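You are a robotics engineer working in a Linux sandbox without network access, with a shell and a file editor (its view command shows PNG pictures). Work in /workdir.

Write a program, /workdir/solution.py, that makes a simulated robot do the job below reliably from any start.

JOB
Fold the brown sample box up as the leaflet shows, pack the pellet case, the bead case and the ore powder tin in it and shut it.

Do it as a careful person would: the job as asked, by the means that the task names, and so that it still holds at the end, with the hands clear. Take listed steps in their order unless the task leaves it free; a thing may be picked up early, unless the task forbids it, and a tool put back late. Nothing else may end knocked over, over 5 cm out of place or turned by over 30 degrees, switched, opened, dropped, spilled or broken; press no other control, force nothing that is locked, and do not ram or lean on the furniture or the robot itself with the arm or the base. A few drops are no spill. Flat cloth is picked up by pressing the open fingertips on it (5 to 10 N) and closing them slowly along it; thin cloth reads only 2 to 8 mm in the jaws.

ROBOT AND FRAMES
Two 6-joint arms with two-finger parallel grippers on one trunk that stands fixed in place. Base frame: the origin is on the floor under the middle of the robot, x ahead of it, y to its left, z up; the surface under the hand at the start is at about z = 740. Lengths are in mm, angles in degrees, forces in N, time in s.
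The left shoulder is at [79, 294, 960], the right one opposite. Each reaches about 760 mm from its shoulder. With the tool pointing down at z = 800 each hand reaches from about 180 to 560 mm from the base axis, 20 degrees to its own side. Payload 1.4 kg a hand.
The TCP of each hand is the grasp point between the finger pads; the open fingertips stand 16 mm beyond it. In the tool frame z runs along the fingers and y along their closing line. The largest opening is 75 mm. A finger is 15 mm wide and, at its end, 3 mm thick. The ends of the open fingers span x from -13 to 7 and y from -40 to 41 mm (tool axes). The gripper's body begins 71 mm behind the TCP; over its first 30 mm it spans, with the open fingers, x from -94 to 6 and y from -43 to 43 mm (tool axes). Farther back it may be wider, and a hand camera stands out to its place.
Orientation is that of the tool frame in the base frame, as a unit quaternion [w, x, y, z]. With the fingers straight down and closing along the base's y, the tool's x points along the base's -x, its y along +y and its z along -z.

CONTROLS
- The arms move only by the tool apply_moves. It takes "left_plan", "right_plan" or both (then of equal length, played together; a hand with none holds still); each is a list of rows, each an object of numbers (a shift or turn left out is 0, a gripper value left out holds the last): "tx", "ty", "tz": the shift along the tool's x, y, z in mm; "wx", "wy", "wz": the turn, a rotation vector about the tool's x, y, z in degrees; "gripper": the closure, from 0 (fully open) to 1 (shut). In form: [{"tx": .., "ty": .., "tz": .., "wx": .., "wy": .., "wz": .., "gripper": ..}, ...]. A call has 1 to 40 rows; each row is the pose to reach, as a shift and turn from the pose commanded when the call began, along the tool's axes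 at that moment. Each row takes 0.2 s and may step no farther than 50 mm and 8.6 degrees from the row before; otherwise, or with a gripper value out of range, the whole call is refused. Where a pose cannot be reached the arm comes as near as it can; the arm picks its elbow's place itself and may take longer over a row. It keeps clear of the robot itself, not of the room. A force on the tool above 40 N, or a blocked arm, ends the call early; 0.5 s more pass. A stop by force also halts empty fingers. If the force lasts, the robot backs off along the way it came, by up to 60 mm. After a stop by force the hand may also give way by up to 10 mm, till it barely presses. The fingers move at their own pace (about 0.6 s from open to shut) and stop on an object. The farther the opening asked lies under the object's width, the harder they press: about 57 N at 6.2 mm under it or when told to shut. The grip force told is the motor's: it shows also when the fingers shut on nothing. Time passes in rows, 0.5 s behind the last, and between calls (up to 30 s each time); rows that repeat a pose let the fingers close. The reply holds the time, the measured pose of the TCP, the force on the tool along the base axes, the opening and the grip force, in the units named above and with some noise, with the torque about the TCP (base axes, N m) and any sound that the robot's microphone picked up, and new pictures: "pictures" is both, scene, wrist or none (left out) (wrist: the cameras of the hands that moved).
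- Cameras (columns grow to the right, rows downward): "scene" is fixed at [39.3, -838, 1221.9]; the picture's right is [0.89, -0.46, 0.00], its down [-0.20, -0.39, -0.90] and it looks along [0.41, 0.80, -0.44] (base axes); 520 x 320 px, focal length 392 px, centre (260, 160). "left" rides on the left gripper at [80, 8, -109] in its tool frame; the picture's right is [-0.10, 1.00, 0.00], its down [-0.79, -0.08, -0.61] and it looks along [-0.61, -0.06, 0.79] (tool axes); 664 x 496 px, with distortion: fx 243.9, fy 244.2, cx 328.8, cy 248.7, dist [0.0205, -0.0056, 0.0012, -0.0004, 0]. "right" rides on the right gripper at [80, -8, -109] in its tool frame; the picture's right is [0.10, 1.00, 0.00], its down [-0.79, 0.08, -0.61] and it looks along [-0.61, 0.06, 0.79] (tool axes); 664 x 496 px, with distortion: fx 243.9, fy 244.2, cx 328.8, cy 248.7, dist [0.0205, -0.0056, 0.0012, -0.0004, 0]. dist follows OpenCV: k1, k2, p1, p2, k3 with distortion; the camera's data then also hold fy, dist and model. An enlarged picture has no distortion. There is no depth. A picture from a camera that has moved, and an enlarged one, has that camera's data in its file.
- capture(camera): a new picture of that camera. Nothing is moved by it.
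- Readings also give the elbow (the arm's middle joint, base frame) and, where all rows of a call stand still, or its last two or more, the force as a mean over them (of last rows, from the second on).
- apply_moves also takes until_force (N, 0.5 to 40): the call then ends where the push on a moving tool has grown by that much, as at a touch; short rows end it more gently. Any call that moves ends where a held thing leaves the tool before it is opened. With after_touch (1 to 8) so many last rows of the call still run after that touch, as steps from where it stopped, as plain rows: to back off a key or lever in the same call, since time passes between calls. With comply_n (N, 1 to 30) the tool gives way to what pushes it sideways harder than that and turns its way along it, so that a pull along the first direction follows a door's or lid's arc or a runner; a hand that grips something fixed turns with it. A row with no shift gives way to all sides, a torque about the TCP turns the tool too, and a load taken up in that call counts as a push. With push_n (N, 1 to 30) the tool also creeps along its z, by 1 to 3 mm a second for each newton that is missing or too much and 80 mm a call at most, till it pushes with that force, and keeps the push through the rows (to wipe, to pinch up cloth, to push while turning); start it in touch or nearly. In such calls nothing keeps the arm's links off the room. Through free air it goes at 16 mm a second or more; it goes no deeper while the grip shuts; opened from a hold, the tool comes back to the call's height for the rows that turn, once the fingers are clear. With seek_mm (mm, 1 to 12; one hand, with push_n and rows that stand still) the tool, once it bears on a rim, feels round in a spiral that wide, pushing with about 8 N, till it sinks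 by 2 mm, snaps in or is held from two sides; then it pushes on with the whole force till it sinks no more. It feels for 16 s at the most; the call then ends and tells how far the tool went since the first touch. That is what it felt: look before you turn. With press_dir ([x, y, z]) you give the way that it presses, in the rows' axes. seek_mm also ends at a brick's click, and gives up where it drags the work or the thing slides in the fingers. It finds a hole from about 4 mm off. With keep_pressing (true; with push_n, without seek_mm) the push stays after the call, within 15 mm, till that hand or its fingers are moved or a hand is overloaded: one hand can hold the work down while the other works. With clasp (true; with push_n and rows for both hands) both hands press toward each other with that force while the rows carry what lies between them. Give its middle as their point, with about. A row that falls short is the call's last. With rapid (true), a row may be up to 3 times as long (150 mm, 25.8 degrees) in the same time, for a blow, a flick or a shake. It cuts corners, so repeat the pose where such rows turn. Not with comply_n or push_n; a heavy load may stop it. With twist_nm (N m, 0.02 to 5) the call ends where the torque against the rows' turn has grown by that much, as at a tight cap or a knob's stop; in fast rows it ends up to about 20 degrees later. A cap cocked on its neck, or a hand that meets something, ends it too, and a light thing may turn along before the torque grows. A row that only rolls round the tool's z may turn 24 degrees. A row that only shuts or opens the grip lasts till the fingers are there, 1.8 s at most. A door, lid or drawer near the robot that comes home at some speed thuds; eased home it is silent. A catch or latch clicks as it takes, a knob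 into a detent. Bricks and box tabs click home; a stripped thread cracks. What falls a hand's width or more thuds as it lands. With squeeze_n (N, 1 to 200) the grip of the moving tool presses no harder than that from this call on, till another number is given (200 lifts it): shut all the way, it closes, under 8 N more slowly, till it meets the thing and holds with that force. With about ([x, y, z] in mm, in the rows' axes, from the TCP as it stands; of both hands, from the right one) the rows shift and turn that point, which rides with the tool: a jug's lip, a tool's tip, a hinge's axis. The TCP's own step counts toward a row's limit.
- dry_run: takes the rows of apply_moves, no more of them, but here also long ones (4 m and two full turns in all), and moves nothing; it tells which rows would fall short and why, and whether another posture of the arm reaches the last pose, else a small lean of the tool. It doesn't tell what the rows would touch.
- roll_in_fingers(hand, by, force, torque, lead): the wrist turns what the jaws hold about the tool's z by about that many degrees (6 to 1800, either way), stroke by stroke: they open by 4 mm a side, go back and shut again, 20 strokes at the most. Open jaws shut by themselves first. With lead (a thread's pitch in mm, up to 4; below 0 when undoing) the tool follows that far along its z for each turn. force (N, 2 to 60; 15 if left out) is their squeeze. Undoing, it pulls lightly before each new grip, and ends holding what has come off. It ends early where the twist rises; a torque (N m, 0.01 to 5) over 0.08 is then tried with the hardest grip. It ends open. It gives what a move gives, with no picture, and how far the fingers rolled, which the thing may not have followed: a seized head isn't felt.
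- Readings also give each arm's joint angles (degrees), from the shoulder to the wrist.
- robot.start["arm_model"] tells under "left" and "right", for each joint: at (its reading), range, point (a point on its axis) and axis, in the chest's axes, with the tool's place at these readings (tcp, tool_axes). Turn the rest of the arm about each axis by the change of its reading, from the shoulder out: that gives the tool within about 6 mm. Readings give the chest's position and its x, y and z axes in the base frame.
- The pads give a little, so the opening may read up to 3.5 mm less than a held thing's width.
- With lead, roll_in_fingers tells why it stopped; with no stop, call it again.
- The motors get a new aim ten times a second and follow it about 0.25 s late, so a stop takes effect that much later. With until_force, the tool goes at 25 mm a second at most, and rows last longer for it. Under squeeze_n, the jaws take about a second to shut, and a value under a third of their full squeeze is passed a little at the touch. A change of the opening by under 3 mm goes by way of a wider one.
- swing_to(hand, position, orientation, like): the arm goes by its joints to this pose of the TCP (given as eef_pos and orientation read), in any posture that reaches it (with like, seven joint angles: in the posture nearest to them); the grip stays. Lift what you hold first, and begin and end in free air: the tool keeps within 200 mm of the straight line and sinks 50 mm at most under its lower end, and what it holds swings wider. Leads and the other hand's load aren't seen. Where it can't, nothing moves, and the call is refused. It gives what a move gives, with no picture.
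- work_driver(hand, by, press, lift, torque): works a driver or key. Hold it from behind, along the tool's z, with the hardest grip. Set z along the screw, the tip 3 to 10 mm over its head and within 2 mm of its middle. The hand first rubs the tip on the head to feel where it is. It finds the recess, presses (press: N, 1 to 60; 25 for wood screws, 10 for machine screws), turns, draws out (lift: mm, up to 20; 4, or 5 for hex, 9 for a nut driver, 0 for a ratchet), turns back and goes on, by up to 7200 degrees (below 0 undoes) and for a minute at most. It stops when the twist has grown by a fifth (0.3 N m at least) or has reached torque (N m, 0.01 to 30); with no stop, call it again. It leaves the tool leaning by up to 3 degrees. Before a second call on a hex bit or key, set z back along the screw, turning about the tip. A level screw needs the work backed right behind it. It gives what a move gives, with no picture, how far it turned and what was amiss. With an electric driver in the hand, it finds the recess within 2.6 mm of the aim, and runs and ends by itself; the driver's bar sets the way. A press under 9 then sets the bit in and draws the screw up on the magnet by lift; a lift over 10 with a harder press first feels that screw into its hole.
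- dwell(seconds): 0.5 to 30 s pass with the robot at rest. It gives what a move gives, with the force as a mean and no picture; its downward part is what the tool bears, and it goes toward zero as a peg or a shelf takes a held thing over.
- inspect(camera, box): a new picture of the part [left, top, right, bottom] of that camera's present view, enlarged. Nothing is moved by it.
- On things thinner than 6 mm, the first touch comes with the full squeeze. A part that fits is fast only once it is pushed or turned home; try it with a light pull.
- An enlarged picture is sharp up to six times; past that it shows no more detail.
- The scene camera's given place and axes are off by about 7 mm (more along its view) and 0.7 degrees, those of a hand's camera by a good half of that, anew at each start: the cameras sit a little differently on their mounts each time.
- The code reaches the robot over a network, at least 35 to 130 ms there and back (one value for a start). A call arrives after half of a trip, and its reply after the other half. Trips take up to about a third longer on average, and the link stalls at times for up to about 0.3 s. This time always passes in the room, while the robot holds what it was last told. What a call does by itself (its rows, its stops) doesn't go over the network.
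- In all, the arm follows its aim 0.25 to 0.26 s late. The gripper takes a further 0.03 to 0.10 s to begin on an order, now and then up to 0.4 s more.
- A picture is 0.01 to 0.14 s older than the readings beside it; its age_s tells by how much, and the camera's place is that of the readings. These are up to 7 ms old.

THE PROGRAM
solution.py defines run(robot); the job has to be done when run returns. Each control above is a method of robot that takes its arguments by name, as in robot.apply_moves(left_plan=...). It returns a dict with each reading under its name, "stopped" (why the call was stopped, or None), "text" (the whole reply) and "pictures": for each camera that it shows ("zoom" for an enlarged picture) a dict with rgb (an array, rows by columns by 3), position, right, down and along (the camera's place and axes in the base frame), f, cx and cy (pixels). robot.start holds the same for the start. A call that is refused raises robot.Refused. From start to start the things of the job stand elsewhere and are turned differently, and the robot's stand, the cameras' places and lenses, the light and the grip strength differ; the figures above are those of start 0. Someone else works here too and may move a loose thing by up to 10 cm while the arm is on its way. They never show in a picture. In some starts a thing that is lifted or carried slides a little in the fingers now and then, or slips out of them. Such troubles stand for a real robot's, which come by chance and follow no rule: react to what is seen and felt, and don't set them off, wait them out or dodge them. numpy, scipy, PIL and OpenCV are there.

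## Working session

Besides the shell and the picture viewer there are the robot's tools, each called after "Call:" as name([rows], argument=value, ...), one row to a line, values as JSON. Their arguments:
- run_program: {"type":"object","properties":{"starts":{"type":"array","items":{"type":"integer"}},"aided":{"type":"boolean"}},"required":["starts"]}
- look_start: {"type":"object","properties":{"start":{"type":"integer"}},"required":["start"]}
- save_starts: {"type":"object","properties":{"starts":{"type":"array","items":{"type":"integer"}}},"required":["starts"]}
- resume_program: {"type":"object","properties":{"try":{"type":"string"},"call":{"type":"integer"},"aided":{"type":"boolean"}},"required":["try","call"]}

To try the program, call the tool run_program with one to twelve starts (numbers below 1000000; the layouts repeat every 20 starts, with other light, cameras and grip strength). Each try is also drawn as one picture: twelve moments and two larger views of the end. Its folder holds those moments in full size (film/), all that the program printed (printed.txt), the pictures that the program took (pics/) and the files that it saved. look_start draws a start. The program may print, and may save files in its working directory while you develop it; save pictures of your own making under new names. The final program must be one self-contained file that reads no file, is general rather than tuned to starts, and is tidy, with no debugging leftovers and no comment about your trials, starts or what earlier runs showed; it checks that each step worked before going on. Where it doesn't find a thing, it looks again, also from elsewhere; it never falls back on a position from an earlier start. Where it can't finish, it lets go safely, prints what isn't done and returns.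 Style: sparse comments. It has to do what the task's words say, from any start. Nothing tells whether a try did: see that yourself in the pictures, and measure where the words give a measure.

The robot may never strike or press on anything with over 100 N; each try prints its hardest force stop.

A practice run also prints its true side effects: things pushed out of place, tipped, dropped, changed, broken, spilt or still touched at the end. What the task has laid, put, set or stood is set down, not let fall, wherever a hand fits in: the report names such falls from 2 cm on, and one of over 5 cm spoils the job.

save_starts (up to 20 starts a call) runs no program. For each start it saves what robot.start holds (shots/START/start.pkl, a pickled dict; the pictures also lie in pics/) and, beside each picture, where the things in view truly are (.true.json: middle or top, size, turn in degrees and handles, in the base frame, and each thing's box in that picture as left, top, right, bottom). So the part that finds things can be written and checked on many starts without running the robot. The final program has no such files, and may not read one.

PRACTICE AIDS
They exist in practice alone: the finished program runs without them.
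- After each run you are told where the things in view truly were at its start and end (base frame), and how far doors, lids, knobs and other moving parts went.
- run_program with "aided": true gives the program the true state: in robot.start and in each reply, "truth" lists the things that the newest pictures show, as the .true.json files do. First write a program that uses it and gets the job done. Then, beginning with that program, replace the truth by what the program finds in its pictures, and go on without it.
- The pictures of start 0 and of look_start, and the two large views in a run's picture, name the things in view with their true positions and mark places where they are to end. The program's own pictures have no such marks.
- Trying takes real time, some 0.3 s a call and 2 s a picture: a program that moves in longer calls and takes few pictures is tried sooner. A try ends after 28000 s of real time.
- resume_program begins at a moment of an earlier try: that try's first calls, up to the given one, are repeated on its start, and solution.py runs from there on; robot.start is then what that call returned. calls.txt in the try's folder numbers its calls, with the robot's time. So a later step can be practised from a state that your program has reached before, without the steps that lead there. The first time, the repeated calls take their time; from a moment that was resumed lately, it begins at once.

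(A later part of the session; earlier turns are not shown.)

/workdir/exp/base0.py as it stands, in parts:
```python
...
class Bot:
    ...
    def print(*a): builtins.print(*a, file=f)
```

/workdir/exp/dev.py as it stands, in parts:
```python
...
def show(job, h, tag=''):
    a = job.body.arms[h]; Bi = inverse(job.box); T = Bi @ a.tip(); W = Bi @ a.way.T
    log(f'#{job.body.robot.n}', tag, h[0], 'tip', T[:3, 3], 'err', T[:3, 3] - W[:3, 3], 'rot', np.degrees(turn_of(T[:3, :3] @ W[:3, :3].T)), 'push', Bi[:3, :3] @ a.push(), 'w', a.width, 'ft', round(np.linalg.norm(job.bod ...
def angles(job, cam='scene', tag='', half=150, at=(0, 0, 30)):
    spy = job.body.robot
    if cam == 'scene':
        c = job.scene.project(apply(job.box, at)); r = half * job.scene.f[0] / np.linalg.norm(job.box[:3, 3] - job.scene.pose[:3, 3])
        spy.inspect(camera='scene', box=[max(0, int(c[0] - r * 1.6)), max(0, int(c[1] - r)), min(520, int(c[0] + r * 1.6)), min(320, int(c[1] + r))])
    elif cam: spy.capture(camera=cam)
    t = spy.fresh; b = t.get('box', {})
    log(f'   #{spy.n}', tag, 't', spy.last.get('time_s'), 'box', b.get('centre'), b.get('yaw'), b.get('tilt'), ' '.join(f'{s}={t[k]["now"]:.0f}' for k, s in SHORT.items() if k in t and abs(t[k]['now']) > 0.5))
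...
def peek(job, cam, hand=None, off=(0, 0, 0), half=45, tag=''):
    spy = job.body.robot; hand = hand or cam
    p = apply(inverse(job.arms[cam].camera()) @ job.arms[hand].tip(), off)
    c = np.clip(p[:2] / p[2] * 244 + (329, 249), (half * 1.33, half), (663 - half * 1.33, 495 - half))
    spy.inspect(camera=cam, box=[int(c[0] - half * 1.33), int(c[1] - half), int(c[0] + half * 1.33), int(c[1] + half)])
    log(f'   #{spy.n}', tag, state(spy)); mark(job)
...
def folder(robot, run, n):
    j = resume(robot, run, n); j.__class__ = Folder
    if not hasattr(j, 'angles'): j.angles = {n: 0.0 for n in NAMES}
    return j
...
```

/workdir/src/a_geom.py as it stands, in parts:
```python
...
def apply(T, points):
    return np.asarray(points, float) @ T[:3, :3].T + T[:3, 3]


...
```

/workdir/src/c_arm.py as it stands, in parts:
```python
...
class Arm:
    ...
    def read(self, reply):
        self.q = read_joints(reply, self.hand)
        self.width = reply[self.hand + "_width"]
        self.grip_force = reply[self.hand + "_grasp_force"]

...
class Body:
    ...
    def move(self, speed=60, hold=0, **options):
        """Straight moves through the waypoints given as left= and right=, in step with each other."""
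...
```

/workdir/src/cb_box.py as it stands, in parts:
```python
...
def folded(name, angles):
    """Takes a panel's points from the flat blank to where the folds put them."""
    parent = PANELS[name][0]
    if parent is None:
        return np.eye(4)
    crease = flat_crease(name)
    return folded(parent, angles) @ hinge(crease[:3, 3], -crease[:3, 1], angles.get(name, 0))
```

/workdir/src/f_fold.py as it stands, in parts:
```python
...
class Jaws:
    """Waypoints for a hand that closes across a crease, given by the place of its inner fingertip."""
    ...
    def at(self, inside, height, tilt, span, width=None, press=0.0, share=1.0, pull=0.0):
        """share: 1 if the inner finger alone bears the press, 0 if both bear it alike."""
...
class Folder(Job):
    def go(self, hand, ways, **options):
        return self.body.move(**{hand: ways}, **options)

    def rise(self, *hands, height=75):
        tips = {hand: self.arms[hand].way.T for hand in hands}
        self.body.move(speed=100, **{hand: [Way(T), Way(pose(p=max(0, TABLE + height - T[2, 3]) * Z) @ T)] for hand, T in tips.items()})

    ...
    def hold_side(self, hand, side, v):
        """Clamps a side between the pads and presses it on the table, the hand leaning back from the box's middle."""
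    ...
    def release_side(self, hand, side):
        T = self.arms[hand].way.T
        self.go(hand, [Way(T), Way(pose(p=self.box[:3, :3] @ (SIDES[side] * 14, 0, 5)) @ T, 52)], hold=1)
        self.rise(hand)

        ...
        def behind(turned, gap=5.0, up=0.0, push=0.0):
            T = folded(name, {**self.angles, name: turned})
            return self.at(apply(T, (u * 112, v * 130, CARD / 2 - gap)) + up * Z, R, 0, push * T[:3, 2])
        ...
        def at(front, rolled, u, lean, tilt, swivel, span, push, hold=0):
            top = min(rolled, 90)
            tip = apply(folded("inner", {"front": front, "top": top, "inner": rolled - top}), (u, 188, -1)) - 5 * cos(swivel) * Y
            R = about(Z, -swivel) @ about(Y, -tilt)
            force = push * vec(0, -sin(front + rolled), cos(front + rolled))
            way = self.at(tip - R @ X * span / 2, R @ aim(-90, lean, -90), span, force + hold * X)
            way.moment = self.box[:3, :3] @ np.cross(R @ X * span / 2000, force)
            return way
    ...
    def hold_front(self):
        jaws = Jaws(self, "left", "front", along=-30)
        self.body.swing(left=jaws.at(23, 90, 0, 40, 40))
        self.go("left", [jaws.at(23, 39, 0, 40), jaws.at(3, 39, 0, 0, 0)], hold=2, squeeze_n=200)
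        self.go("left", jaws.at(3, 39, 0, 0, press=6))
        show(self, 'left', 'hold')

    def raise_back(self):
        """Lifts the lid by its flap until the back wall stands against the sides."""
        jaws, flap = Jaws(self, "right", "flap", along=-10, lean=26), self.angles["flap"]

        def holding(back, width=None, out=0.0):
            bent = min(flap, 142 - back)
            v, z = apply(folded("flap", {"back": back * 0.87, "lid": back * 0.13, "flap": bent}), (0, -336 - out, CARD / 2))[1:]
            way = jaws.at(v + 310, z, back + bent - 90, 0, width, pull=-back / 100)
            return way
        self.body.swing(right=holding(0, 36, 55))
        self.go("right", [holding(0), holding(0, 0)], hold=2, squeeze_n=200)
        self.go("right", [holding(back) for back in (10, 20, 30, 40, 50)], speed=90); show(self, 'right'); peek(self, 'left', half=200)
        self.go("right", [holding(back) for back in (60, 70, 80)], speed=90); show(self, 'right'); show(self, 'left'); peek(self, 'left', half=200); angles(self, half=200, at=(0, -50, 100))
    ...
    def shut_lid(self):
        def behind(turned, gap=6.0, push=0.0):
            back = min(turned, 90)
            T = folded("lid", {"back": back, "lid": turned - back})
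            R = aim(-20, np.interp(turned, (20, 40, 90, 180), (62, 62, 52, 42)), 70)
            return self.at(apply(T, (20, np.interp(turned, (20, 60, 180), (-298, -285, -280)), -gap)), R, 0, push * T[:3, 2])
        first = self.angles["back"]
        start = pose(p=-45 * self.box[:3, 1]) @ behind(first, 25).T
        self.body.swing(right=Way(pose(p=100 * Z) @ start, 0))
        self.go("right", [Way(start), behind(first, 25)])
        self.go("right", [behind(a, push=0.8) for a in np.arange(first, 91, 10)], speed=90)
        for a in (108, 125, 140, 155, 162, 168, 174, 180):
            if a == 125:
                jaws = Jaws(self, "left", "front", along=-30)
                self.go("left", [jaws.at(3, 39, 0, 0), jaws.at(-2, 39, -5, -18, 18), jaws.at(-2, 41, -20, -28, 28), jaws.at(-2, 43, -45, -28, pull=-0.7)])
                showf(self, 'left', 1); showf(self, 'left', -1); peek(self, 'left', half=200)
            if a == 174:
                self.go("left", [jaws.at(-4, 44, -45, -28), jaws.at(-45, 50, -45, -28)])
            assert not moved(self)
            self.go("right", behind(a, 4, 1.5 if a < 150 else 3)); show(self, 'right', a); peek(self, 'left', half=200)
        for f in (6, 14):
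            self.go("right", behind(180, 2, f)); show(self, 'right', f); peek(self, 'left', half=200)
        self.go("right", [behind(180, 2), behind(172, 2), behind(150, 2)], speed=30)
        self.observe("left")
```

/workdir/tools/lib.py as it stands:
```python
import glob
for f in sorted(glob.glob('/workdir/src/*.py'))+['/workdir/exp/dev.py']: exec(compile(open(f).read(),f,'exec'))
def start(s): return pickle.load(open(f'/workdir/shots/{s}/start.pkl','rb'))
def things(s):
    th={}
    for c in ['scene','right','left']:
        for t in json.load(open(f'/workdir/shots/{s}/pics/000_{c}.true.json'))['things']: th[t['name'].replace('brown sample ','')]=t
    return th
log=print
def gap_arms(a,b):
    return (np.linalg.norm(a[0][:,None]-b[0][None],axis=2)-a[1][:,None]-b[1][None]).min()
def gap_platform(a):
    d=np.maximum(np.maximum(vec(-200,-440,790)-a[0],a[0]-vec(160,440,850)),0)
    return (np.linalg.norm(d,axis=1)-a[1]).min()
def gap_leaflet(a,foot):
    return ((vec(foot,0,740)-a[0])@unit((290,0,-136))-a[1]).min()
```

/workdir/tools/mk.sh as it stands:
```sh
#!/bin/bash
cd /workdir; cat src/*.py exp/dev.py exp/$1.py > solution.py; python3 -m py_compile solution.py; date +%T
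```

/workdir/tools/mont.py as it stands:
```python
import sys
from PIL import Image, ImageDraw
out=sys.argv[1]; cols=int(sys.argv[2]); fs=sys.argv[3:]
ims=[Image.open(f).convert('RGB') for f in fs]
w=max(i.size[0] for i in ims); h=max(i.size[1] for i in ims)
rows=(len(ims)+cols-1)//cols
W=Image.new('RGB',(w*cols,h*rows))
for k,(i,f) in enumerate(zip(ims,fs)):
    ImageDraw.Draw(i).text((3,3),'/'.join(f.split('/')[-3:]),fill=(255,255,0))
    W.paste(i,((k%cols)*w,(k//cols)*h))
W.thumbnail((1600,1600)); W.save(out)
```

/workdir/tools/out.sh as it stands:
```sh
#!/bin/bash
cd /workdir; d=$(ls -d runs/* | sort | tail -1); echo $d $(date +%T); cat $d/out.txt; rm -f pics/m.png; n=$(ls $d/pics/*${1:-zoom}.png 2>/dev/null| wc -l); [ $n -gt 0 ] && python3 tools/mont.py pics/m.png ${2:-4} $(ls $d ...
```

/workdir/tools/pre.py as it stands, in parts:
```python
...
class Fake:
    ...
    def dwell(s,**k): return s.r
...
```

```bash
cd /workdir && sed -i -E "s/for back in \(60, 70, 80[0-9, ]*\)\], speed=90\); show/for back in (60, 70, 80, 90, 99)], speed=90); show/" src/f_fold.py && cat > exp/e19.py <<'E'
def run(robot):
    j = folder(robot, '047', 357); j.rise('right')
    j.hold_side('left', 'near', 35); j.raise_back(); j.angles['back'] = j.angles['back'] if robot else 26
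    j.release_side('left', 'near'); j.hold_front(); j.observe('left'); j.angles['back'] = j.angles['back'] if robot else 26
    if j.angles['back'] > 17: j.shut_lid()
E
python3 tools/pre.py e19
```

```text
line [4, 206] arms/platform/leaflet [  8.1  88.9 102.5]
checked; leads over limit: {(3, 223, 31): 4.0, (3, 224, 31): 1.6, (5, 236, 31): 6.9}
```

```bash
cd /workdir && sed -i "s/    j.release_side('left', 'near'); j.hold_front()/    j.body.swing(right=Way(pose(aim(0), (380, -440, TABLE + 230)))); j.release_side('left', 'near'); j.hold_front()/" exp/e19.py && python3 tools/pre.py e19 && tools/mk.sh e19
```

```text
checked; leads over limit: {(3, 223, 31): 4.0, (3, 224, 31): 1.6, (5, 236, 31): 6.9}
03:52:34
```

Call:
resume_program(try="047_start0", call=357, aided=true)

```text
start 0: the program ran to its end; ended at 747 s after 49 calls; force stops 0; side effects: none; picture: runs/052_start0/film.png
truly, at the start (base frame, mm): brown sample box middle [387.0, -86.0, 741.0], turned -175.0 degrees; pellet case middle [370.0, 231.0, 749.0], turned 29.0 degrees; brown sample box inside top [387.0, -88.0, 743.0], turned -175.0 degrees; bead case middle [542.0, 243.0, 749.0], turned -145.0 degrees; ore powder tin middle [607.0, 152.0, 749.0], turned -128.0 degrees; brown sample box inner wall middle [371.0, 88.0, 741.0], turned to -0.0 degrees (shut 90.0, open 0.0); brown sample box right side middle [277.0, -96.0, 741.0], turned to -0.0 degrees (shut 90.0, open 0.0); brown sample box right front ear middle [266.0, 18.0, 741.0], turned to -0.0 degrees (shut 90.0, open 0.0); brown sample box wall top middle [374.0, 59.0, 741.0], turned to -0.0 degrees (shut 90.0, open 0.0); brown sample box front wall middle [376.0, 29.0, 741.0], turned to -0.0 degrees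 (shut 90.0, open 0.0); brown sample box right back ear middle [288.0, -211.0, 741.0], turned to 0.0 degrees (shut 90.0, open 0.0); brown sample box left front ear middle [486.0, 39.0, 741.0], turned to -0.0 degrees (shut 90.0, open 0.0); brown sample box back wall middle [398.0, -201.0, 741.0], turned to -0.0 degrees (shut 90.0, open 0.0); brown sample box left side middle [497.0, -76.0, 741.0], turned to -0.0 degrees (shut 90.0, open 0.0); brown sample box right lid wing middle [308.0, -324.0, 741.0], turned to 0.0 degrees (shut 90.0, open 0.0); brown sample box left back ear middle [508.0, -190.0, 741.0], turned to 0.0 degrees (shut 90.0, open 0.0)
truly, at the end (base frame, mm): brown sample box middle [388.0, -77.0, 741.0], turned -177.0 degrees; pellet case middle [370.0, 231.0, 749.0], turned 29.0 degrees; brown sample box inside top [388.0, -79.0, 743.0], turned -177.0 degrees; bead case middle [542.0, 243.0, 749.0], turned -145.0 degrees; ore powder tin middle [607.0, 152.0, 749.0], turned -128.0 degrees; brown sample box wall top middle [383.0, 8.0, 795.0], turned to 79.8 degrees (shut 90.0, open 0.0); brown sample box lid flap middle [383.0, 8.0, 807.0], turned to -69.4 degrees (shut 90.0, open 0.0); brown sample box front wall middle [383.0, 12.0, 768.0], turned to 89.5 degrees (shut 90.0, open 0.0); brown sample box inner wall middle [384.0, 5.0, 770.0], turned to 99.3 degrees (shut 90.0, open 0.0); brown sample box lid middle [388.0, -85.0, 791.0], turned to 94.9 degrees (shut 90.0, open 0.0); brown sample box left lid wing middle [467.0, -78.0, 770.0], turned to 90.8 degrees (shut 90.0, open 0.0); brown sample box left side middle [471.0, -73.0, 768.0], turned to 90.2 degrees (shut 90.0, open 0.0); brown sample box right lid wing middle [308.0, -86.0,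 770.0], turned to 88.1 degrees (shut 90.0, open 0.0); brown sample box back wall middle [392.0, -168.0, 768.0], turned to 87.7 degrees (shut 90.0, open 0.0); brown sample box right side middle [304.0, -82.0, 768.0], turned to 89.7 degrees (shut 90.0, open 0.0); brown sample box right back ear middle [337.0, -166.0, 768.0], turned to 89.5 degrees (shut 90.0, open 0.0)
truly, parts that move: brown sample box inner wall turns from 90 (shut) to 0 (open) degrees: -0 at the start, -0 to 100.1 on the way, 99.3 at the end; brown sample box right side turns from 90 (shut) to 0 (open) degrees: -0 at the start, -0 to 90 on the way, 89.7 at the end; brown sample box right front ear turns from 90 (shut) to 0 (open) degrees: -0 at the start, -0 to -0 on the way, -0 at the end; brown sample box wall top turns from 90 (shut) to 0 (open) degrees: -0 at the start, -0 to 80.2 on the way, 79.8 at the end; brown sample box front wall turns from 90 (shut) to 0 (open) degrees: -0 at the start, -0 to 90 on the way, 89.5 at the end; brown sample box right back ear turns from 90 (shut) to 0 (open) degrees: 0 at the start, 0 to 89.5 on the way, 89.5 at the end; brown sample box left front ear turns from 90 (shut) to 0 (open) degrees: -0 at the start, -0 to -0 on the way, -0 at the end; brown sample box back wall turns from 90 (shut) to 0 (open) degrees: -0 at the start, -0.1 to 90.5 on the way, 87.7 at the end
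```

```bash
cd /workdir && tools/out.sh | sed 's/Rs=.*iw=[0-9.]*//'
```

```text
runs/052_start0 03:56:33
#362 hold l tip [-92.2  35.8  19.1] err [-5.2  0.8 -4.9] rot [ 0.4  0.8 -0.8] push [ -0.2   1.5 -10.5] w 1.9 ft 15
#365  r tip [ -12.5 -222.3  179.6] err [-2.5 -6.4 -3.8] rot [ 0.2 -0.1 -2. ] push [-1.9  5.2  4.4] w 2.2 ft 1
   #366  t 688.7 box [388.0, -89.0, 748.0] -177.0 5  bw=37.9 lid=13.8 Rw=85.1 Lw=91.4 flap=87.3
#367  r tip [-11.5 -51.2 233.1] err [-1.5 -5.  -2.9] rot [ 3.4 -0.2  1.1] push [-0.9  4.9  4.7] w 2.2 ft 5
#367  l tip [-90.   36.3  18.8] err [-3.   1.3 -5.2] rot [0.5 1.4 0.9] push [ -0.3   1.  -11.1] w 2.2 ft 13
   #368  t 692.2 box [390.0, -87.0, 746.0] -175.0 3  bw=88 lid=10.8 Rw=85.1 Lw=91.4 flap=39.9
   #369  t 692.2 box [390.0, -87.0, 746.0] -175.0 3  bw=88 lid=11 Rw=85 Lw=91 flap=40
   #371 OBS t 696.4 box [389.0, -89.0, 746.0] -176.0 3  bw=25.7 lid=-1 Rw=85.1 Lw=91.4 flap=84.6
#377 hold l tip [29.6 83.  36.7] err [-0.4 -3.3 -2.3] rot [-0.3 -0.2 -0.6] push [ 0.   0.4 -7.9] w 8.9 ft 9
   #378 OBS t 714.4 box [389.0, -91.0, 742.0] -177.0 0  bw=24.7 lid=-1.5 Rw=85 flap=84.6
#382 108 r tip [ 18.6 -50.  187.3] err [-1.4  1.1 -2.7] rot [1.1 0.6 0.1] push [ 0.3  2.1 -2.3] w 0.0 ft 3
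   #383  t 727.2 box [389.0, -91.0, 742.0] -177.0 0  bw=90.5 lid=16.3 Rw=85 Lw=91.3 flap=84.6
#384  l fin [26.4 91.2 36.4] err [-3.6 -0.2 -6.5] rot [ 0.6  0.3 -0.4] push [0.4 0.9 2.8] w 28.3 ft 4
#384  l fin [26.3 71.  56.2] err [-3.7 -0.4 -6.7] rot [ 0.6  0.3 -0.4] push [0.4 0.9 2.8] w 28.3 ft 4
   #385  t 730.1 box [389.0, -90.0, 743.0] -178.0 1  bw=90.5 lid=15.8 Rw=85 Lw=91.3 flap=84.6
#386 125 r tip [ 17.7 -12.1 168.8] err [-2.3  1.6 -3.5] rot [1.1 0.7 0.2] push [ 0.2  2.  -3.2] w 0.0 ft 2
   #387  t 731.5 box [388.0, -90.0, 742.0] -178.0 0  bw=90.5 lid=33.5 Rw=85 Lw=91.3 flap=84.6
#388 140 r tip [ 18.3  14.  144.4] err [-1.7  0.3 -4. ] rot [ 0.7  0.9 -0.2] push [ 0.3  2.1 -3.5] w 0.0 ft 4
   #389  t 733.0 box [388.0, -89.0, 742.0] -178.0 0  bw=90.5 lid=48.9 Rw=85.9 Lw=91.3 flap=84.6
#390 155 r tip [ 16.   32.6 112.7] err [-4.  -1.2 -5.6] rot [ 0.1  1.1 -0.3] push [ 0.3  2.4 -4.5] w 0.0 ft 5
   #391  t 734.5 box [387.0, -90.0, 741.0] -178.0 0  bw=90.5 lid=64.4 Rw=87 Lw=91.3 flap=84.7
#392 162 r tip [ 17.7  39.3 105.1] err [-2.3 -1.   2.4] rot [ 1.4  0.6 -0.2] push [ 1.   4.1 -7.6] w 0.0 ft 8
   #393  t 735.5 box [389.0, -86.0, 741.0] -178.0 0  bw=90.5 lid=67.7 Rw=87.1 Lw=91.3 flap=91.3
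#394 168 r tip [ 21.7  47.9 102. ] err [ 1.7  3.5 13.1] rot [ 3.1 -0.2 -0. ] push [ 1.3  4.  -9.6] w 0.0 ft 10
   #395  t 736.6 box [392.0, -78.0, 741.0] -178.0 0  bw=90.5 lid=69.2 Rw=87.2 Lw=91.3 flap=95.7
#397 174 r tip [17.8 48.6 72.9] err [-2.2  1.6 -1.8] rot [ 1.4  1.4 -0.3] push [ 0.7  1.8 -6.6] w 0.0 ft 4
   #398  t 739.2 box [388.0, -77.0, 741.0] -177.0 0  bw=87.1 lid=85.5 Rw=87.6 Lw=91.3 flap=8.6
#399 180 r tip [18.  49.8 59.1] err [-2.   1.8 -1.2] rot [ 1.1  1.  -0.2] push [ 0.5  1.1 -5.9] w 0.0 ft 3
   #400  t 740.3 box [388.0, -78.0, 741.0] -177.0 0  bw=88 lid=91.2 Rw=87.9 Lw=91.3 flap=-21.4
#401 6 r tip [18.  49.7 57.5] err [-2.   1.7 -0.8] rot [ 0.8  0.7 -0.3] push [ 0.3  0.7 -8.3] w 0.0 ft 10
   #402  t 741.1 box [388.0, -78.0, 741.0] -177.0 0  bw=88 lid=91.5 Rw=87.9 Lw=91.3 flap=-23.8
#403 14 r tip [18.  48.8 51.5] err [-2.   0.8 -6.8] rot [ 0.5  0.7 -0.3] push [ -0.5  -0.2 -15.3] w 0.0 ft 12
   #404  t 742.4 box [388.0, -78.0, 741.0] -177.0 0  bw=87.7 lid=94.9 Rw=88.1 Lw=90.8 flap=-69.7
   #406 OBS t 746.7 box [388.0, -77.0, 741.0] -177.0 0  bw=87.7 lid=94.9 Rw=88.1 Lw=90.8 flap=-69.4
```

View /workdir/pics/m.png

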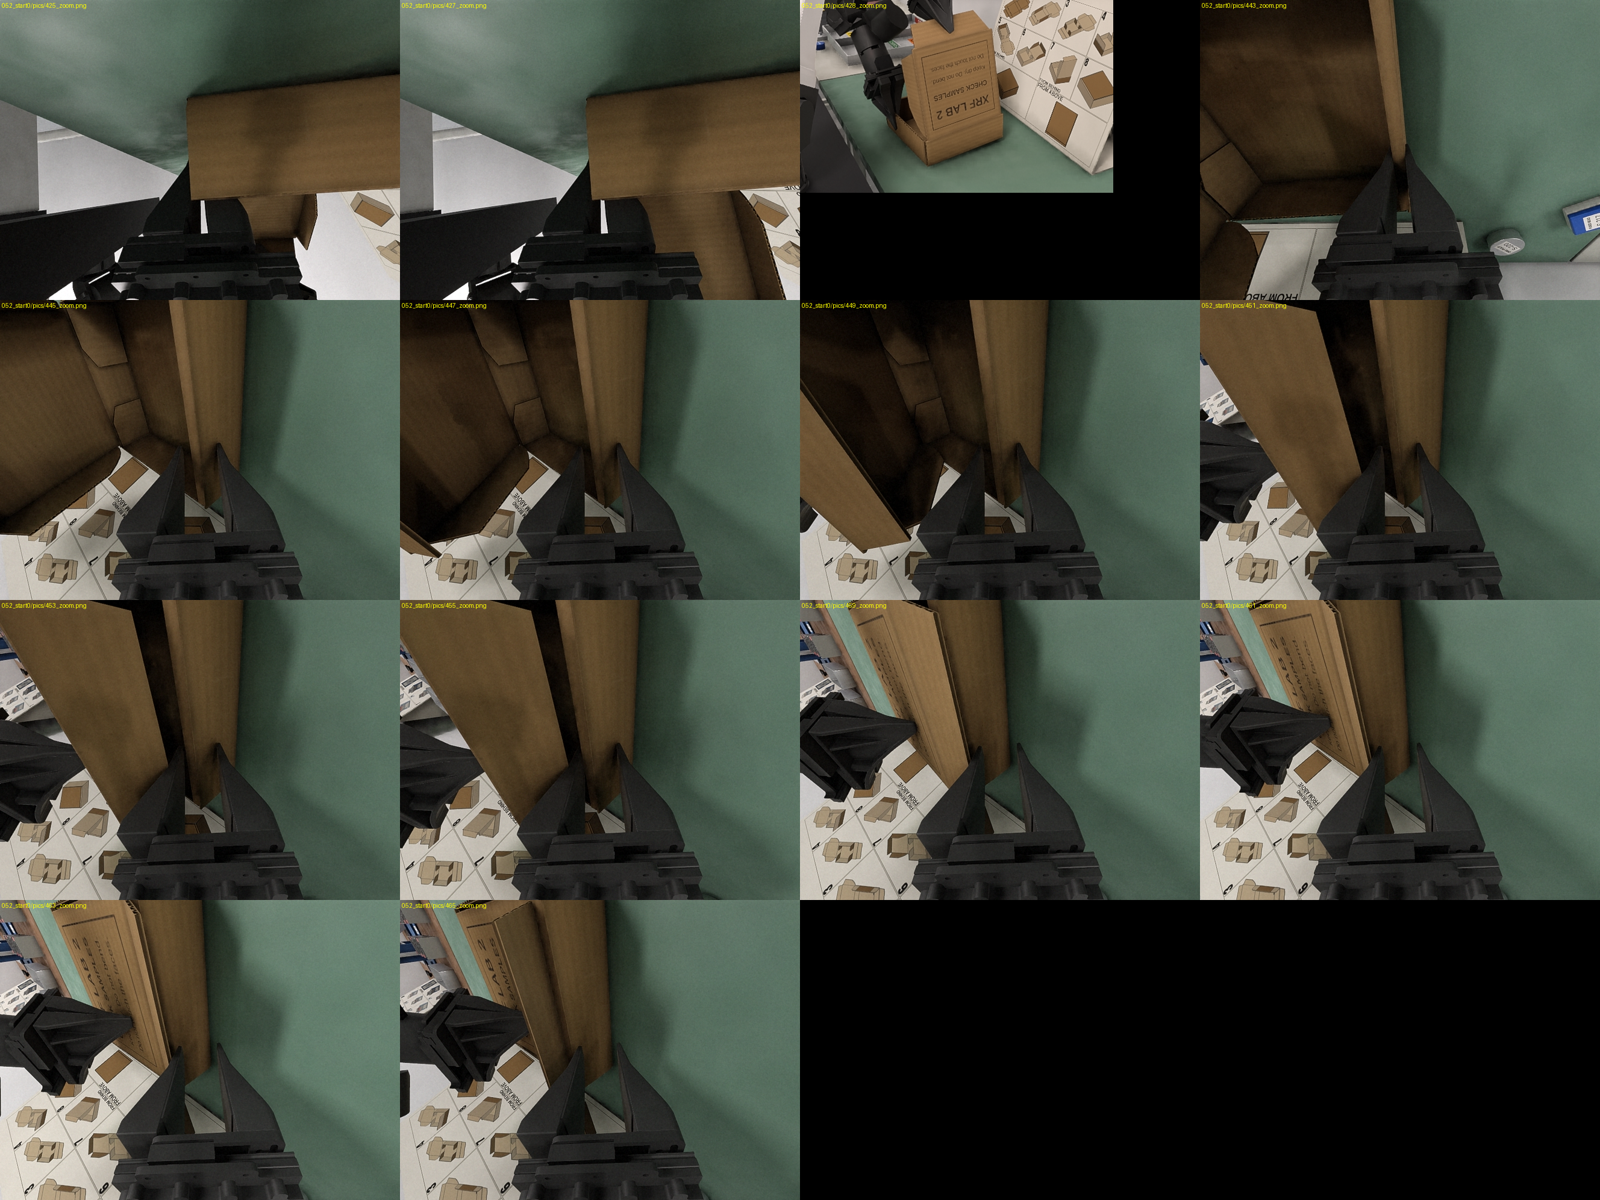

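View /workdir/runs/052_start0/film.png

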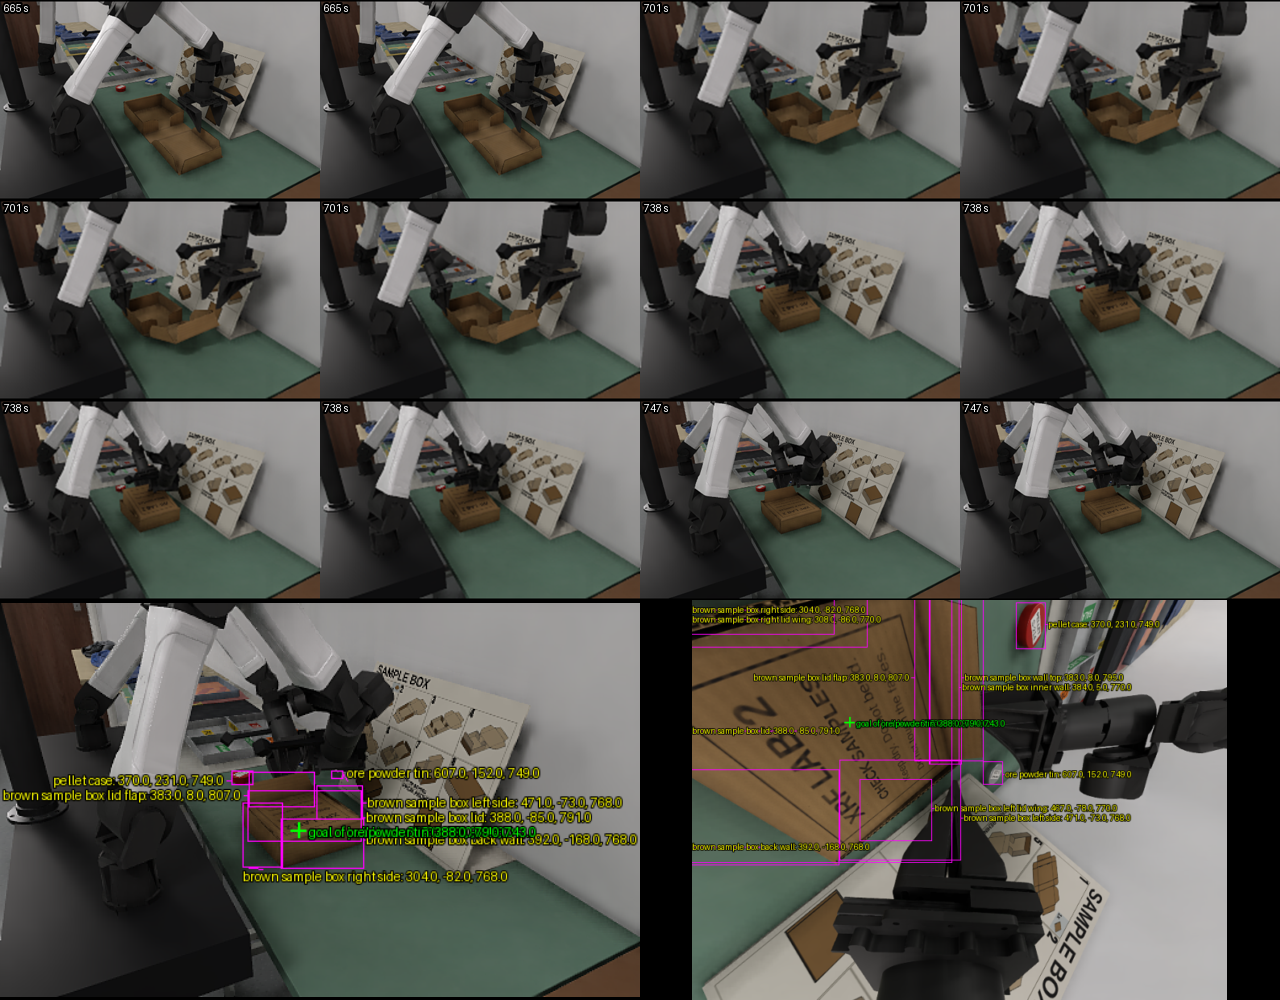

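```bash
cd /workdir
python3 - <<'E'
s=open('/workdir/src/f_fold.py').read()
i=s.index("        for a in (108, 125, 140")
s=s[:i]+'''        jaws = Jaws(self, "left", "front", along=-30)

        def tucking(turned, flap):
            v, z = apply(folded("flap", {"back": 90, "lid": turned - 90, "flap": flap}), (0, -337, -1))[1:]
            return jaws.at(89.3 - v, z, -50, 0, 0, pull=(85 - flap) / 15)
        self.go("right", behind(108, 4, 1.2))
        self.go("left", [jaws.at(3, 39, 0, 0), jaws.at(-2, 42, -5, -18, 18), jaws.at(-2, 44, -20, -28, 28), jaws.at(-2, 46, -45, -28, pull=-0.7)])
        self.go("right", [behind(a, 4, 1.2) for a in (120, 132, 145)]); show(self, 'right'); peek(self, 'left', half=200)
        self.go("left", [jaws.at(-12, 50, -45, -28), jaws.at(-10, 82, -50, 0, 0)])
        self.go("right", behind(160, 4, 1.2)); show(self, 'right'); peek(self, 'left', half=200)
        self.go("left", tucking(161, 110)); show(self, 'left'); peek(self, 'left', half=200)
        self.body.move(left=tucking(168, 108), right=behind(170, 4, 1.5), speed=30); show(self, 'left'); show(self, 'right'); peek(self, 'left', half=200)
        self.go("left", jaws.at(-30, 80, -50, 0)); peek(self, 'left', half=200)
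        for f in (2, 6):
            self.go("right", behind(180, 2, f)); show(self, 'right', f); peek(self, 'left', half=200)
        self.go("right", [behind(180, 2), behind(172, 2), behind(150, 2)], speed=30)
        self.observe("left")
'''
open('/workdir/src/f_fold.py','w').write(s)
E
cat > exp/e19.py <<'E'
def run(robot):
    j = folder(robot, '052', 378)
    j.shut_lid(); j.body.robot.dwell(seconds=10); j.observe('right')
E
python3 tools/pre.py e19 && tools/mk.sh e19
```

```text
checked; leads over limit: {(3, 236, 31): 7.5}
03:57:29
```

Call:
resume_program(try="052_start0", call=378, aided=true)

```text
start 0: the program ran to its end; ended at 756 s after 24 calls; force stops 0; side effects: none; picture: runs/053_start0/film.png
truly, at the start (base frame, mm): brown sample box middle [387.0, -86.0, 741.0], turned -175.0 degrees; pellet case middle [370.0, 231.0, 749.0], turned 29.0 degrees; brown sample box inside top [387.0, -88.0, 743.0], turned -175.0 degrees; bead case middle [542.0, 243.0, 749.0], turned -145.0 degrees; ore powder tin middle [607.0, 152.0, 749.0], turned -128.0 degrees; brown sample box inner wall middle [371.0, 88.0, 741.0], turned to -0.0 degrees (shut 90.0, open 0.0); brown sample box right side middle [277.0, -96.0, 741.0], turned to -0.0 degrees (shut 90.0, open 0.0); brown sample box right front ear middle [266.0, 18.0, 741.0], turned to -0.0 degrees (shut 90.0, open 0.0); brown sample box wall top middle [374.0, 59.0, 741.0], turned to -0.0 degrees (shut 90.0, open 0.0); brown sample box front wall middle [376.0, 29.0, 741.0], turned to -0.0 degrees (shut 90.0, open 0.0); brown sample box right back ear middle [288.0, -211.0, 741.0], turned to 0.0 degrees (shut 90.0, open 0.0); brown sample box left front ear middle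 [486.0, 39.0, 741.0], turned to -0.0 degrees (shut 90.0, open 0.0); brown sample box back wall middle [398.0, -201.0, 741.0], turned to -0.0 degrees (shut 90.0, open 0.0); brown sample box left side middle [497.0, -76.0, 741.0], turned to -0.0 degrees (shut 90.0, open 0.0); brown sample box right lid wing middle [308.0, -324.0, 741.0], turned to 0.0 degrees (shut 90.0, open 0.0); brown sample box left back ear middle [508.0, -190.0, 741.0], turned to 0.0 degrees (shut 90.0, open 0.0)
truly, at the end (base frame, mm): brown sample box middle [386.0, -91.0, 741.0], turned -178.0 degrees; pellet case middle [370.0, 231.0, 749.0], turned 29.0 degrees; brown sample box inside top [386.0, -93.0, 743.0], turned -178.0 degrees; bead case middle [542.0, 243.0, 749.0], turned -145.0 degrees; ore powder tin middle [607.0, 152.0, 749.0], turned -128.0 degrees; brown sample box wall top middle [383.0, -5.0, 795.0], turned to 79.8 degrees (shut 90.0, open 0.0); brown sample box front wall middle [383.0, -2.0, 768.0], turned to 89.6 degrees (shut 90.0, open 0.0); brown sample box inner wall middle [384.0, -9.0, 770.0], turned to 99.3 degrees (shut 90.0, open 0.0); brown sample box lid flap middle [384.0, -13.0, 766.0], turned to 88.5 degrees (shut 90.0, open 0.0); brown sample box lid middle [386.0, -96.0, 791.0], turned to 91.8 degrees (shut 90.0, open 0.0); brown sample box left lid wing middle [465.0, -91.0, 770.0], turned to 91.3 degrees (shut 90.0, open 0.0); brown sample box left side middle [470.0, -89.0, 768.0], turned to 90.2 degrees (shut 90.0, open 0.0); brown sample box right lid wing middle [306.0, -96.0, 770.0], turned to 88.0 degrees (shut 90.0, open 0.0); brown sample box right side middle [302.0, -94.0, 768.0], turned to 89.5 degrees (shut 90.0, open 0.0); brown sample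 box back wall middle [389.0, -180.0, 768.0], turned to 90.4 degrees (shut 90.0, open 0.0); brown sample box right back ear middle [334.0, -179.0, 768.0], turned to 90.0 degrees (shut 90.0, open 0.0)
truly, parts that move: brown sample box inner wall turns from 90 (shut) to 0 (open) degrees: -0 at the start, -0 to 100.1 on the way, 99.3 at the end; brown sample box right side turns from 90 (shut) to 0 (open) degrees: -0 at the start, -0 to 90 on the way, 89.5 at the end; brown sample box right front ear turns from 90 (shut) to 0 (open) degrees: -0 at the start, -0 to -0 on the way, -0 at the end; brown sample box wall top turns from 90 (shut) to 0 (open) degrees: -0 at the start, -0 to 80.2 on the way, 79.8 at the end; brown sample box front wall turns from 90 (shut) to 0 (open) degrees: -0 at the start, -0 to 90 on the way, 89.6 at the end; brown sample box right back ear turns from 90 (shut) to 0 (open) degrees: 0 at the start, 0 to 90 on the way, 90 at the end; brown sample box left front ear turns from 90 (shut) to 0 (open) degrees: -0 at the start, -0 to -0 on the way, -0 at the end; brown sample box back wall turns from 90 (shut) to 0 (open) degrees: -0 at the start, -0.1 to 90.5 on the way, 90.4 at the end
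```

```bash
cd /workdir && tools/out.sh | sed 's/Rs=.*iw=[0-9.]*//'
```

```text
runs/053_start0 04:01:10
#384  r tip [ 19.7  21.5 135.6] err [-0.3  0.2 -3.3] rot [0.9 0.7 0.1] push [ 0.6  2.5 -4.1] w 0.0 ft 3
   #385  t 732.4 box [389.0, -89.0, 742.0] -178.0 0  bw=90.5 lid=53.8 Rw=86.7 Lw=91.3 flap=84.6
#387  r tip [ 18.1  38.2 103.4] err [-1.9 -0.4 -3.9] rot [0.8 0.9 0.2] push [ 0.8  2.5 -4.4] w 0.0 ft 2
   #388  t 735.0 box [388.0, -90.0, 741.0] -178.0 0  bw=90.5 lid=69.6 Rw=87.2 Lw=91.3 flap=84.6
#389  l tip [30.7 70.8 80.7] err [ 0.7 -0.  -1.6] rot [-0.5 -0.4 -0.4] push [ 0.1 -2.6 -1.3] w 0.0 ft 4
   #390  t 736.3 box [388.0, -90.0, 741.0] -178.0 0  bw=90.4 lid=69.6 Rw=87.2 Lw=91.3 flap=112.2
#391  l tip [26.  71.4 60.3] err [-4.  -2.5 -2.2] rot [-0.1  0.2 -0.7] push [ 0.5 -0.1  0.7] w 0.0 ft 1
#391  r tip [16.1 43.  77.5] err [-3.9 -2.4 -6.6] rot [ 0.2  1.5 -0.2] push [ 0.8  2.5 -4.4] w 0.0 ft 3
   #392  t 738.0 box [386.0, -93.0, 741.0] -178.0 0  bw=90.4 lid=81 Rw=87.6 Lw=91.3 flap=111.4
   #394  t 739.6 box [386.0, -93.0, 741.0] -178.0 0  bw=90.4 lid=81 Rw=87.6 Lw=91.3 flap=96.1
#395 2 r tip [15.9 46.1 52.3] err [-4.1 -1.9 -6. ] rot [-0.   1.5 -0.4] push [ 0.7  1.7 -4.2] w 0.0 ft 3
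   #396  t 740.9 box [386.0, -92.0, 741.0] -178.0 0  bw=90.5 lid=91.8 Rw=88 Lw=91.3 flap=88.9
#397 6 r tip [16.6 45.5 51.8] err [-3.4 -2.5 -6.5] rot [-0.3  1.2 -0.5] push [ 0.3  1.4 -7.8] w 0.0 ft 8
   #398  t 741.9 box [386.0, -92.0, 741.0] -178.0 0  bw=90.5 lid=91.8 Rw=88 Lw=91.3 flap=88.9
   #400 OBS t 745.6 box [386.0, -91.0, 741.0] -178.0 0  bw=90.4 lid=91.8 Rw=88 Lw=91.3 flap=88.5
   #402 OBS t 756.2 box [386.0, -91.0, 741.0] -178.0 0  bw=90.4 lid=91.8 Rw=88 Lw=91.3 flap=88.5
```

View /workdir/runs/053_start0/film.png

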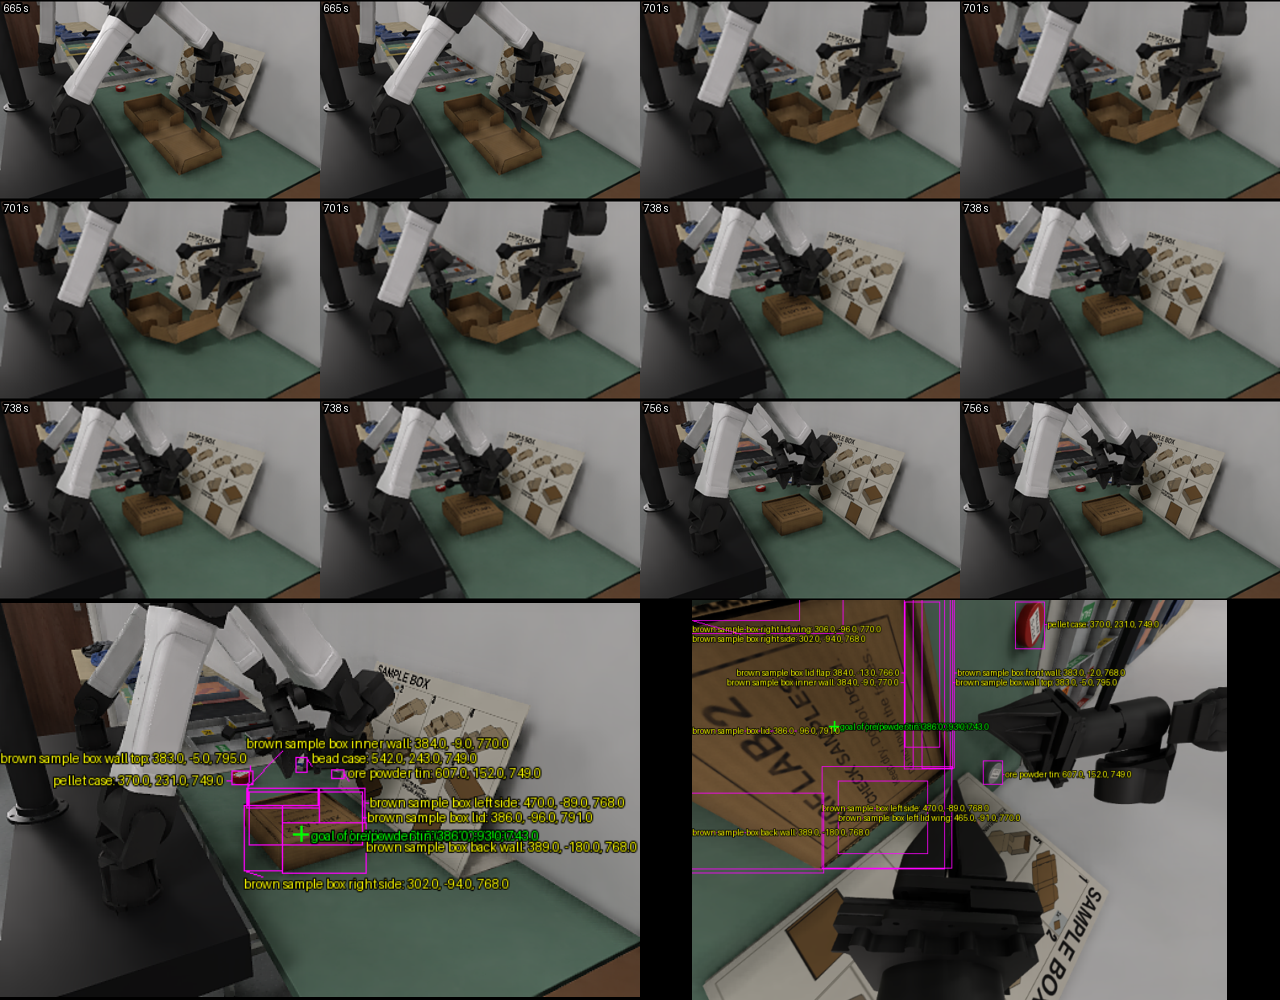

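```bash
cd /workdir
git init -q 2>/dev/null; echo -e "runs\nshots\npics\nstart0\n__pycache__" > .gitignore; git add -A >/dev/null 2>&1; git -c user.name=x -c user.email=x commit -qm "all fold steps work" ; ls runs/*/obs_*.pkl | wc -l; df -h . | tail -1
```

```text
136
/dev/vda        252G  2.2G   79G   3% /bash: git: command not found
```

```bash
cd /workdir && rm -f .gitignore && mkdir -p bak && cp -r src bak/src_053 && cat > tools/v0.py <<'E'
exec(open('/workdir/tools/lib.py').read())
fs=sorted(glob.glob('runs/*/obs_*.pkl'))
for f in fs:
    r=pickle.load(open(f,'rb')); t=r['truth']
    print(f[5:8],f.split('_')[-1][:-4],r['hand'][0],list(r['hinges']),end=' | ')
E
python3 tools/v0.py; python3 - <<'E'
import pickle,json
r=pickle.load(open('/workdir/runs/052_start0/obs_378.pkl','rb'))
for k in list(r['truth'])[:6]: print(k,r['truth'][k])
E
```

```text
024 43 r [] | 024 47 l [] | 024 48 r [] | 024 51 r ['far side'] | 024 58 r ['far side'] | 024 66 r ['far side'] | 024 74 r ['far side'] | 025 105 r ['far back ear'] | 025 110 r ['near back ear'] | 025 119 l ['far front ear'] | 025 124 l ['near front ear'] | 025 135 l ['front'] | 025 162 l [] | 025 163 r [] | 025 53 r ['far side'] | 025 59 r ['far side'] | 025 65 r ['far side'] | 025 71 r ['far side'] | 025 76 r [] | 025 78 r ['near side'] | 025 84 r ['near side'] | 025 90 r ['near side'] | 025 96 r ['near side'] | 026 53 r ['far side'] | 026 59 r ['far side'] | 026 65 r ['far side'] | 027 53 r ['far side'] | 027 59 r ['far side'] | 027 65 r ['far side'] | 027 75 r ['far side'] | 027 81 r ['far side'] | 027 92 r ['far side'] | 027 95 r ['near side'] | 028 103 r ['far side'] | 028 108 r ['far side'] | 028 53 r ['far side'] | 028 58 r ['far side'] | 028 63 r ['far side'] | 028 68 r ['far side'] | 028 73 r ['far side'] | 028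 78 r ['far side'] | 028 83 r ['far side'] | 028 88 r ['far side'] | 028 93 r ['far side'] | 028 98 r ['far side'] | 029 53 r ['far side'] | 029 59 r ['far side'] | 029 69 r ['far side'] | 029 79 r ['far side'] | 029 82 r ['near side'] | 029 88 r ['near side'] | 030 53 r ['far side'] | 030 59 r ['far side'] | 030 69 r ['far side'] | 030 79 r ['far side'] | 030 89 r ['far side'] | 030 92 r ['near side'] | 030 98 r ['near side'] | 031 102 r ['near side'] | 031 108 r ['near side'] | 031 114 r ['near side'] | 031 124 r ['near side'] | 031 135 r ['far back ear'] | 031 146 r ['near back ear'] | 031 150 l [] | 031 159 l ['far front ear'] | 031 170 l ['near front ear'] | 031 53 r ['far side'] | 031 59 r ['far side'] | 031 65 r ['far side'] | 031 71 r ['far side'] | 031 81 r ['far side'] | 031 84 r ['near side'] | 031 90 r ['near side'] | 031 96 r ['near side'] | 032 197 l [] | 032 198 r [] | 033 199 l [] | 033 200 r [] | 034 191 l [] | 034 211 l [] | 035 192 l [] | 035 194 l [] | 035 216 l [] | 036 192 l [] | 036 194 l [] | 036 216 l [] | 037 192 l [] | 037 194 l [] | 037 216 l [] | 038 192 l [] | 038 194 l [] | 038 225 l [] | 039 237 l [] | 040 229 l [] | 040 238 l [] | 041 242 r ['far wing'] | 041 248 r ['far wing'] | 041 254 r ['far wing'] | 041 260 r ['far wing'] | 041 270 r ['far wing'] | 041 276 r ['far wing'] | 041 279 r ['near wing'] | 041 285 r ['near wing'] | 041 291 r ['near wing'] | 041 297 r ['near wing'] | 041 303 r ['near wing'] | 041 309 r ['near wing'] | 042 289 r [] | 044 299 r [] | 045 301 r [] | 046 281 r ['near wing'] | 046 287 r ['near wing'] | 046 293 r ['near wing'] | 046 299 r ['near wing'] | 046 309 r ['near wing'] | 046 315 r ['near wing'] | 046 318 r ['flap'] | 046 324 r ['flap'] | 046 330 r ['flap'] | 046 340 r ['flap'] | 046 346 r ['flap'] | 046 349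 r [] | 047 351 r ['far wing'] | 047 357 r ['far wing'] | 047 371 l [] | 048 369 l [] | 050 369 l [] | 050 395 l [] | 051 369 l [] | 051 397 l [] | 052 371 l [] | 052 378 l [] | 052 406 l [] | 053 400 l [] | 053 402 r [] | box {'name': 'brown sample box', 'centre': [389.0, -91.0, 742.0], 'size': [168.0, 178.0, 3.0], 'yaw': -177.0, 'tilt': 0, 'foot_top_z': [740.0, 743.0]}
pellet case {'name': 'pellet case', 'centre': [370.0, 231.0, 749.0], 'size': [51.0, 51.0, 18.0], 'yaw': 29.0, 'tilt': 0, 'foot_top_z': [740.0, 758.0]}
inside {'name': 'brown sample box inside', 'top': [389.0, -93.0, 743.0], 'size': [141.0, 141.0], 'yaw': -177.0}
bead case {'name': 'bead case', 'centre': [542.0, 243.0, 749.0], 'size': [49.0, 49.0, 18.0], 'yaw': -145.0, 'tilt': 0, 'foot_top_z': [740.0, 758.0]}
ore powder tin {'name': 'ore powder tin', 'centre': [607.0, 152.0, 749.0], 'size': [51.0, 51.0, 18.0], 'yaw': -128.0, 'tilt': 0, 'foot_top_z': [740.0, 758.0]}
left lid wing {'name': 'brown sample box left lid wing', 'centre': [476.0, -291.0, 829.0], 'handles': [[475.0, -296.0, 849.0]], 'moves': 'turns', 'axis': [0.04, -0.91, 0.42], 'pivot': [478.0, -297.0, 809.0], 'now': 91.4, 'shut_open': [90.0, 0.0]}
```

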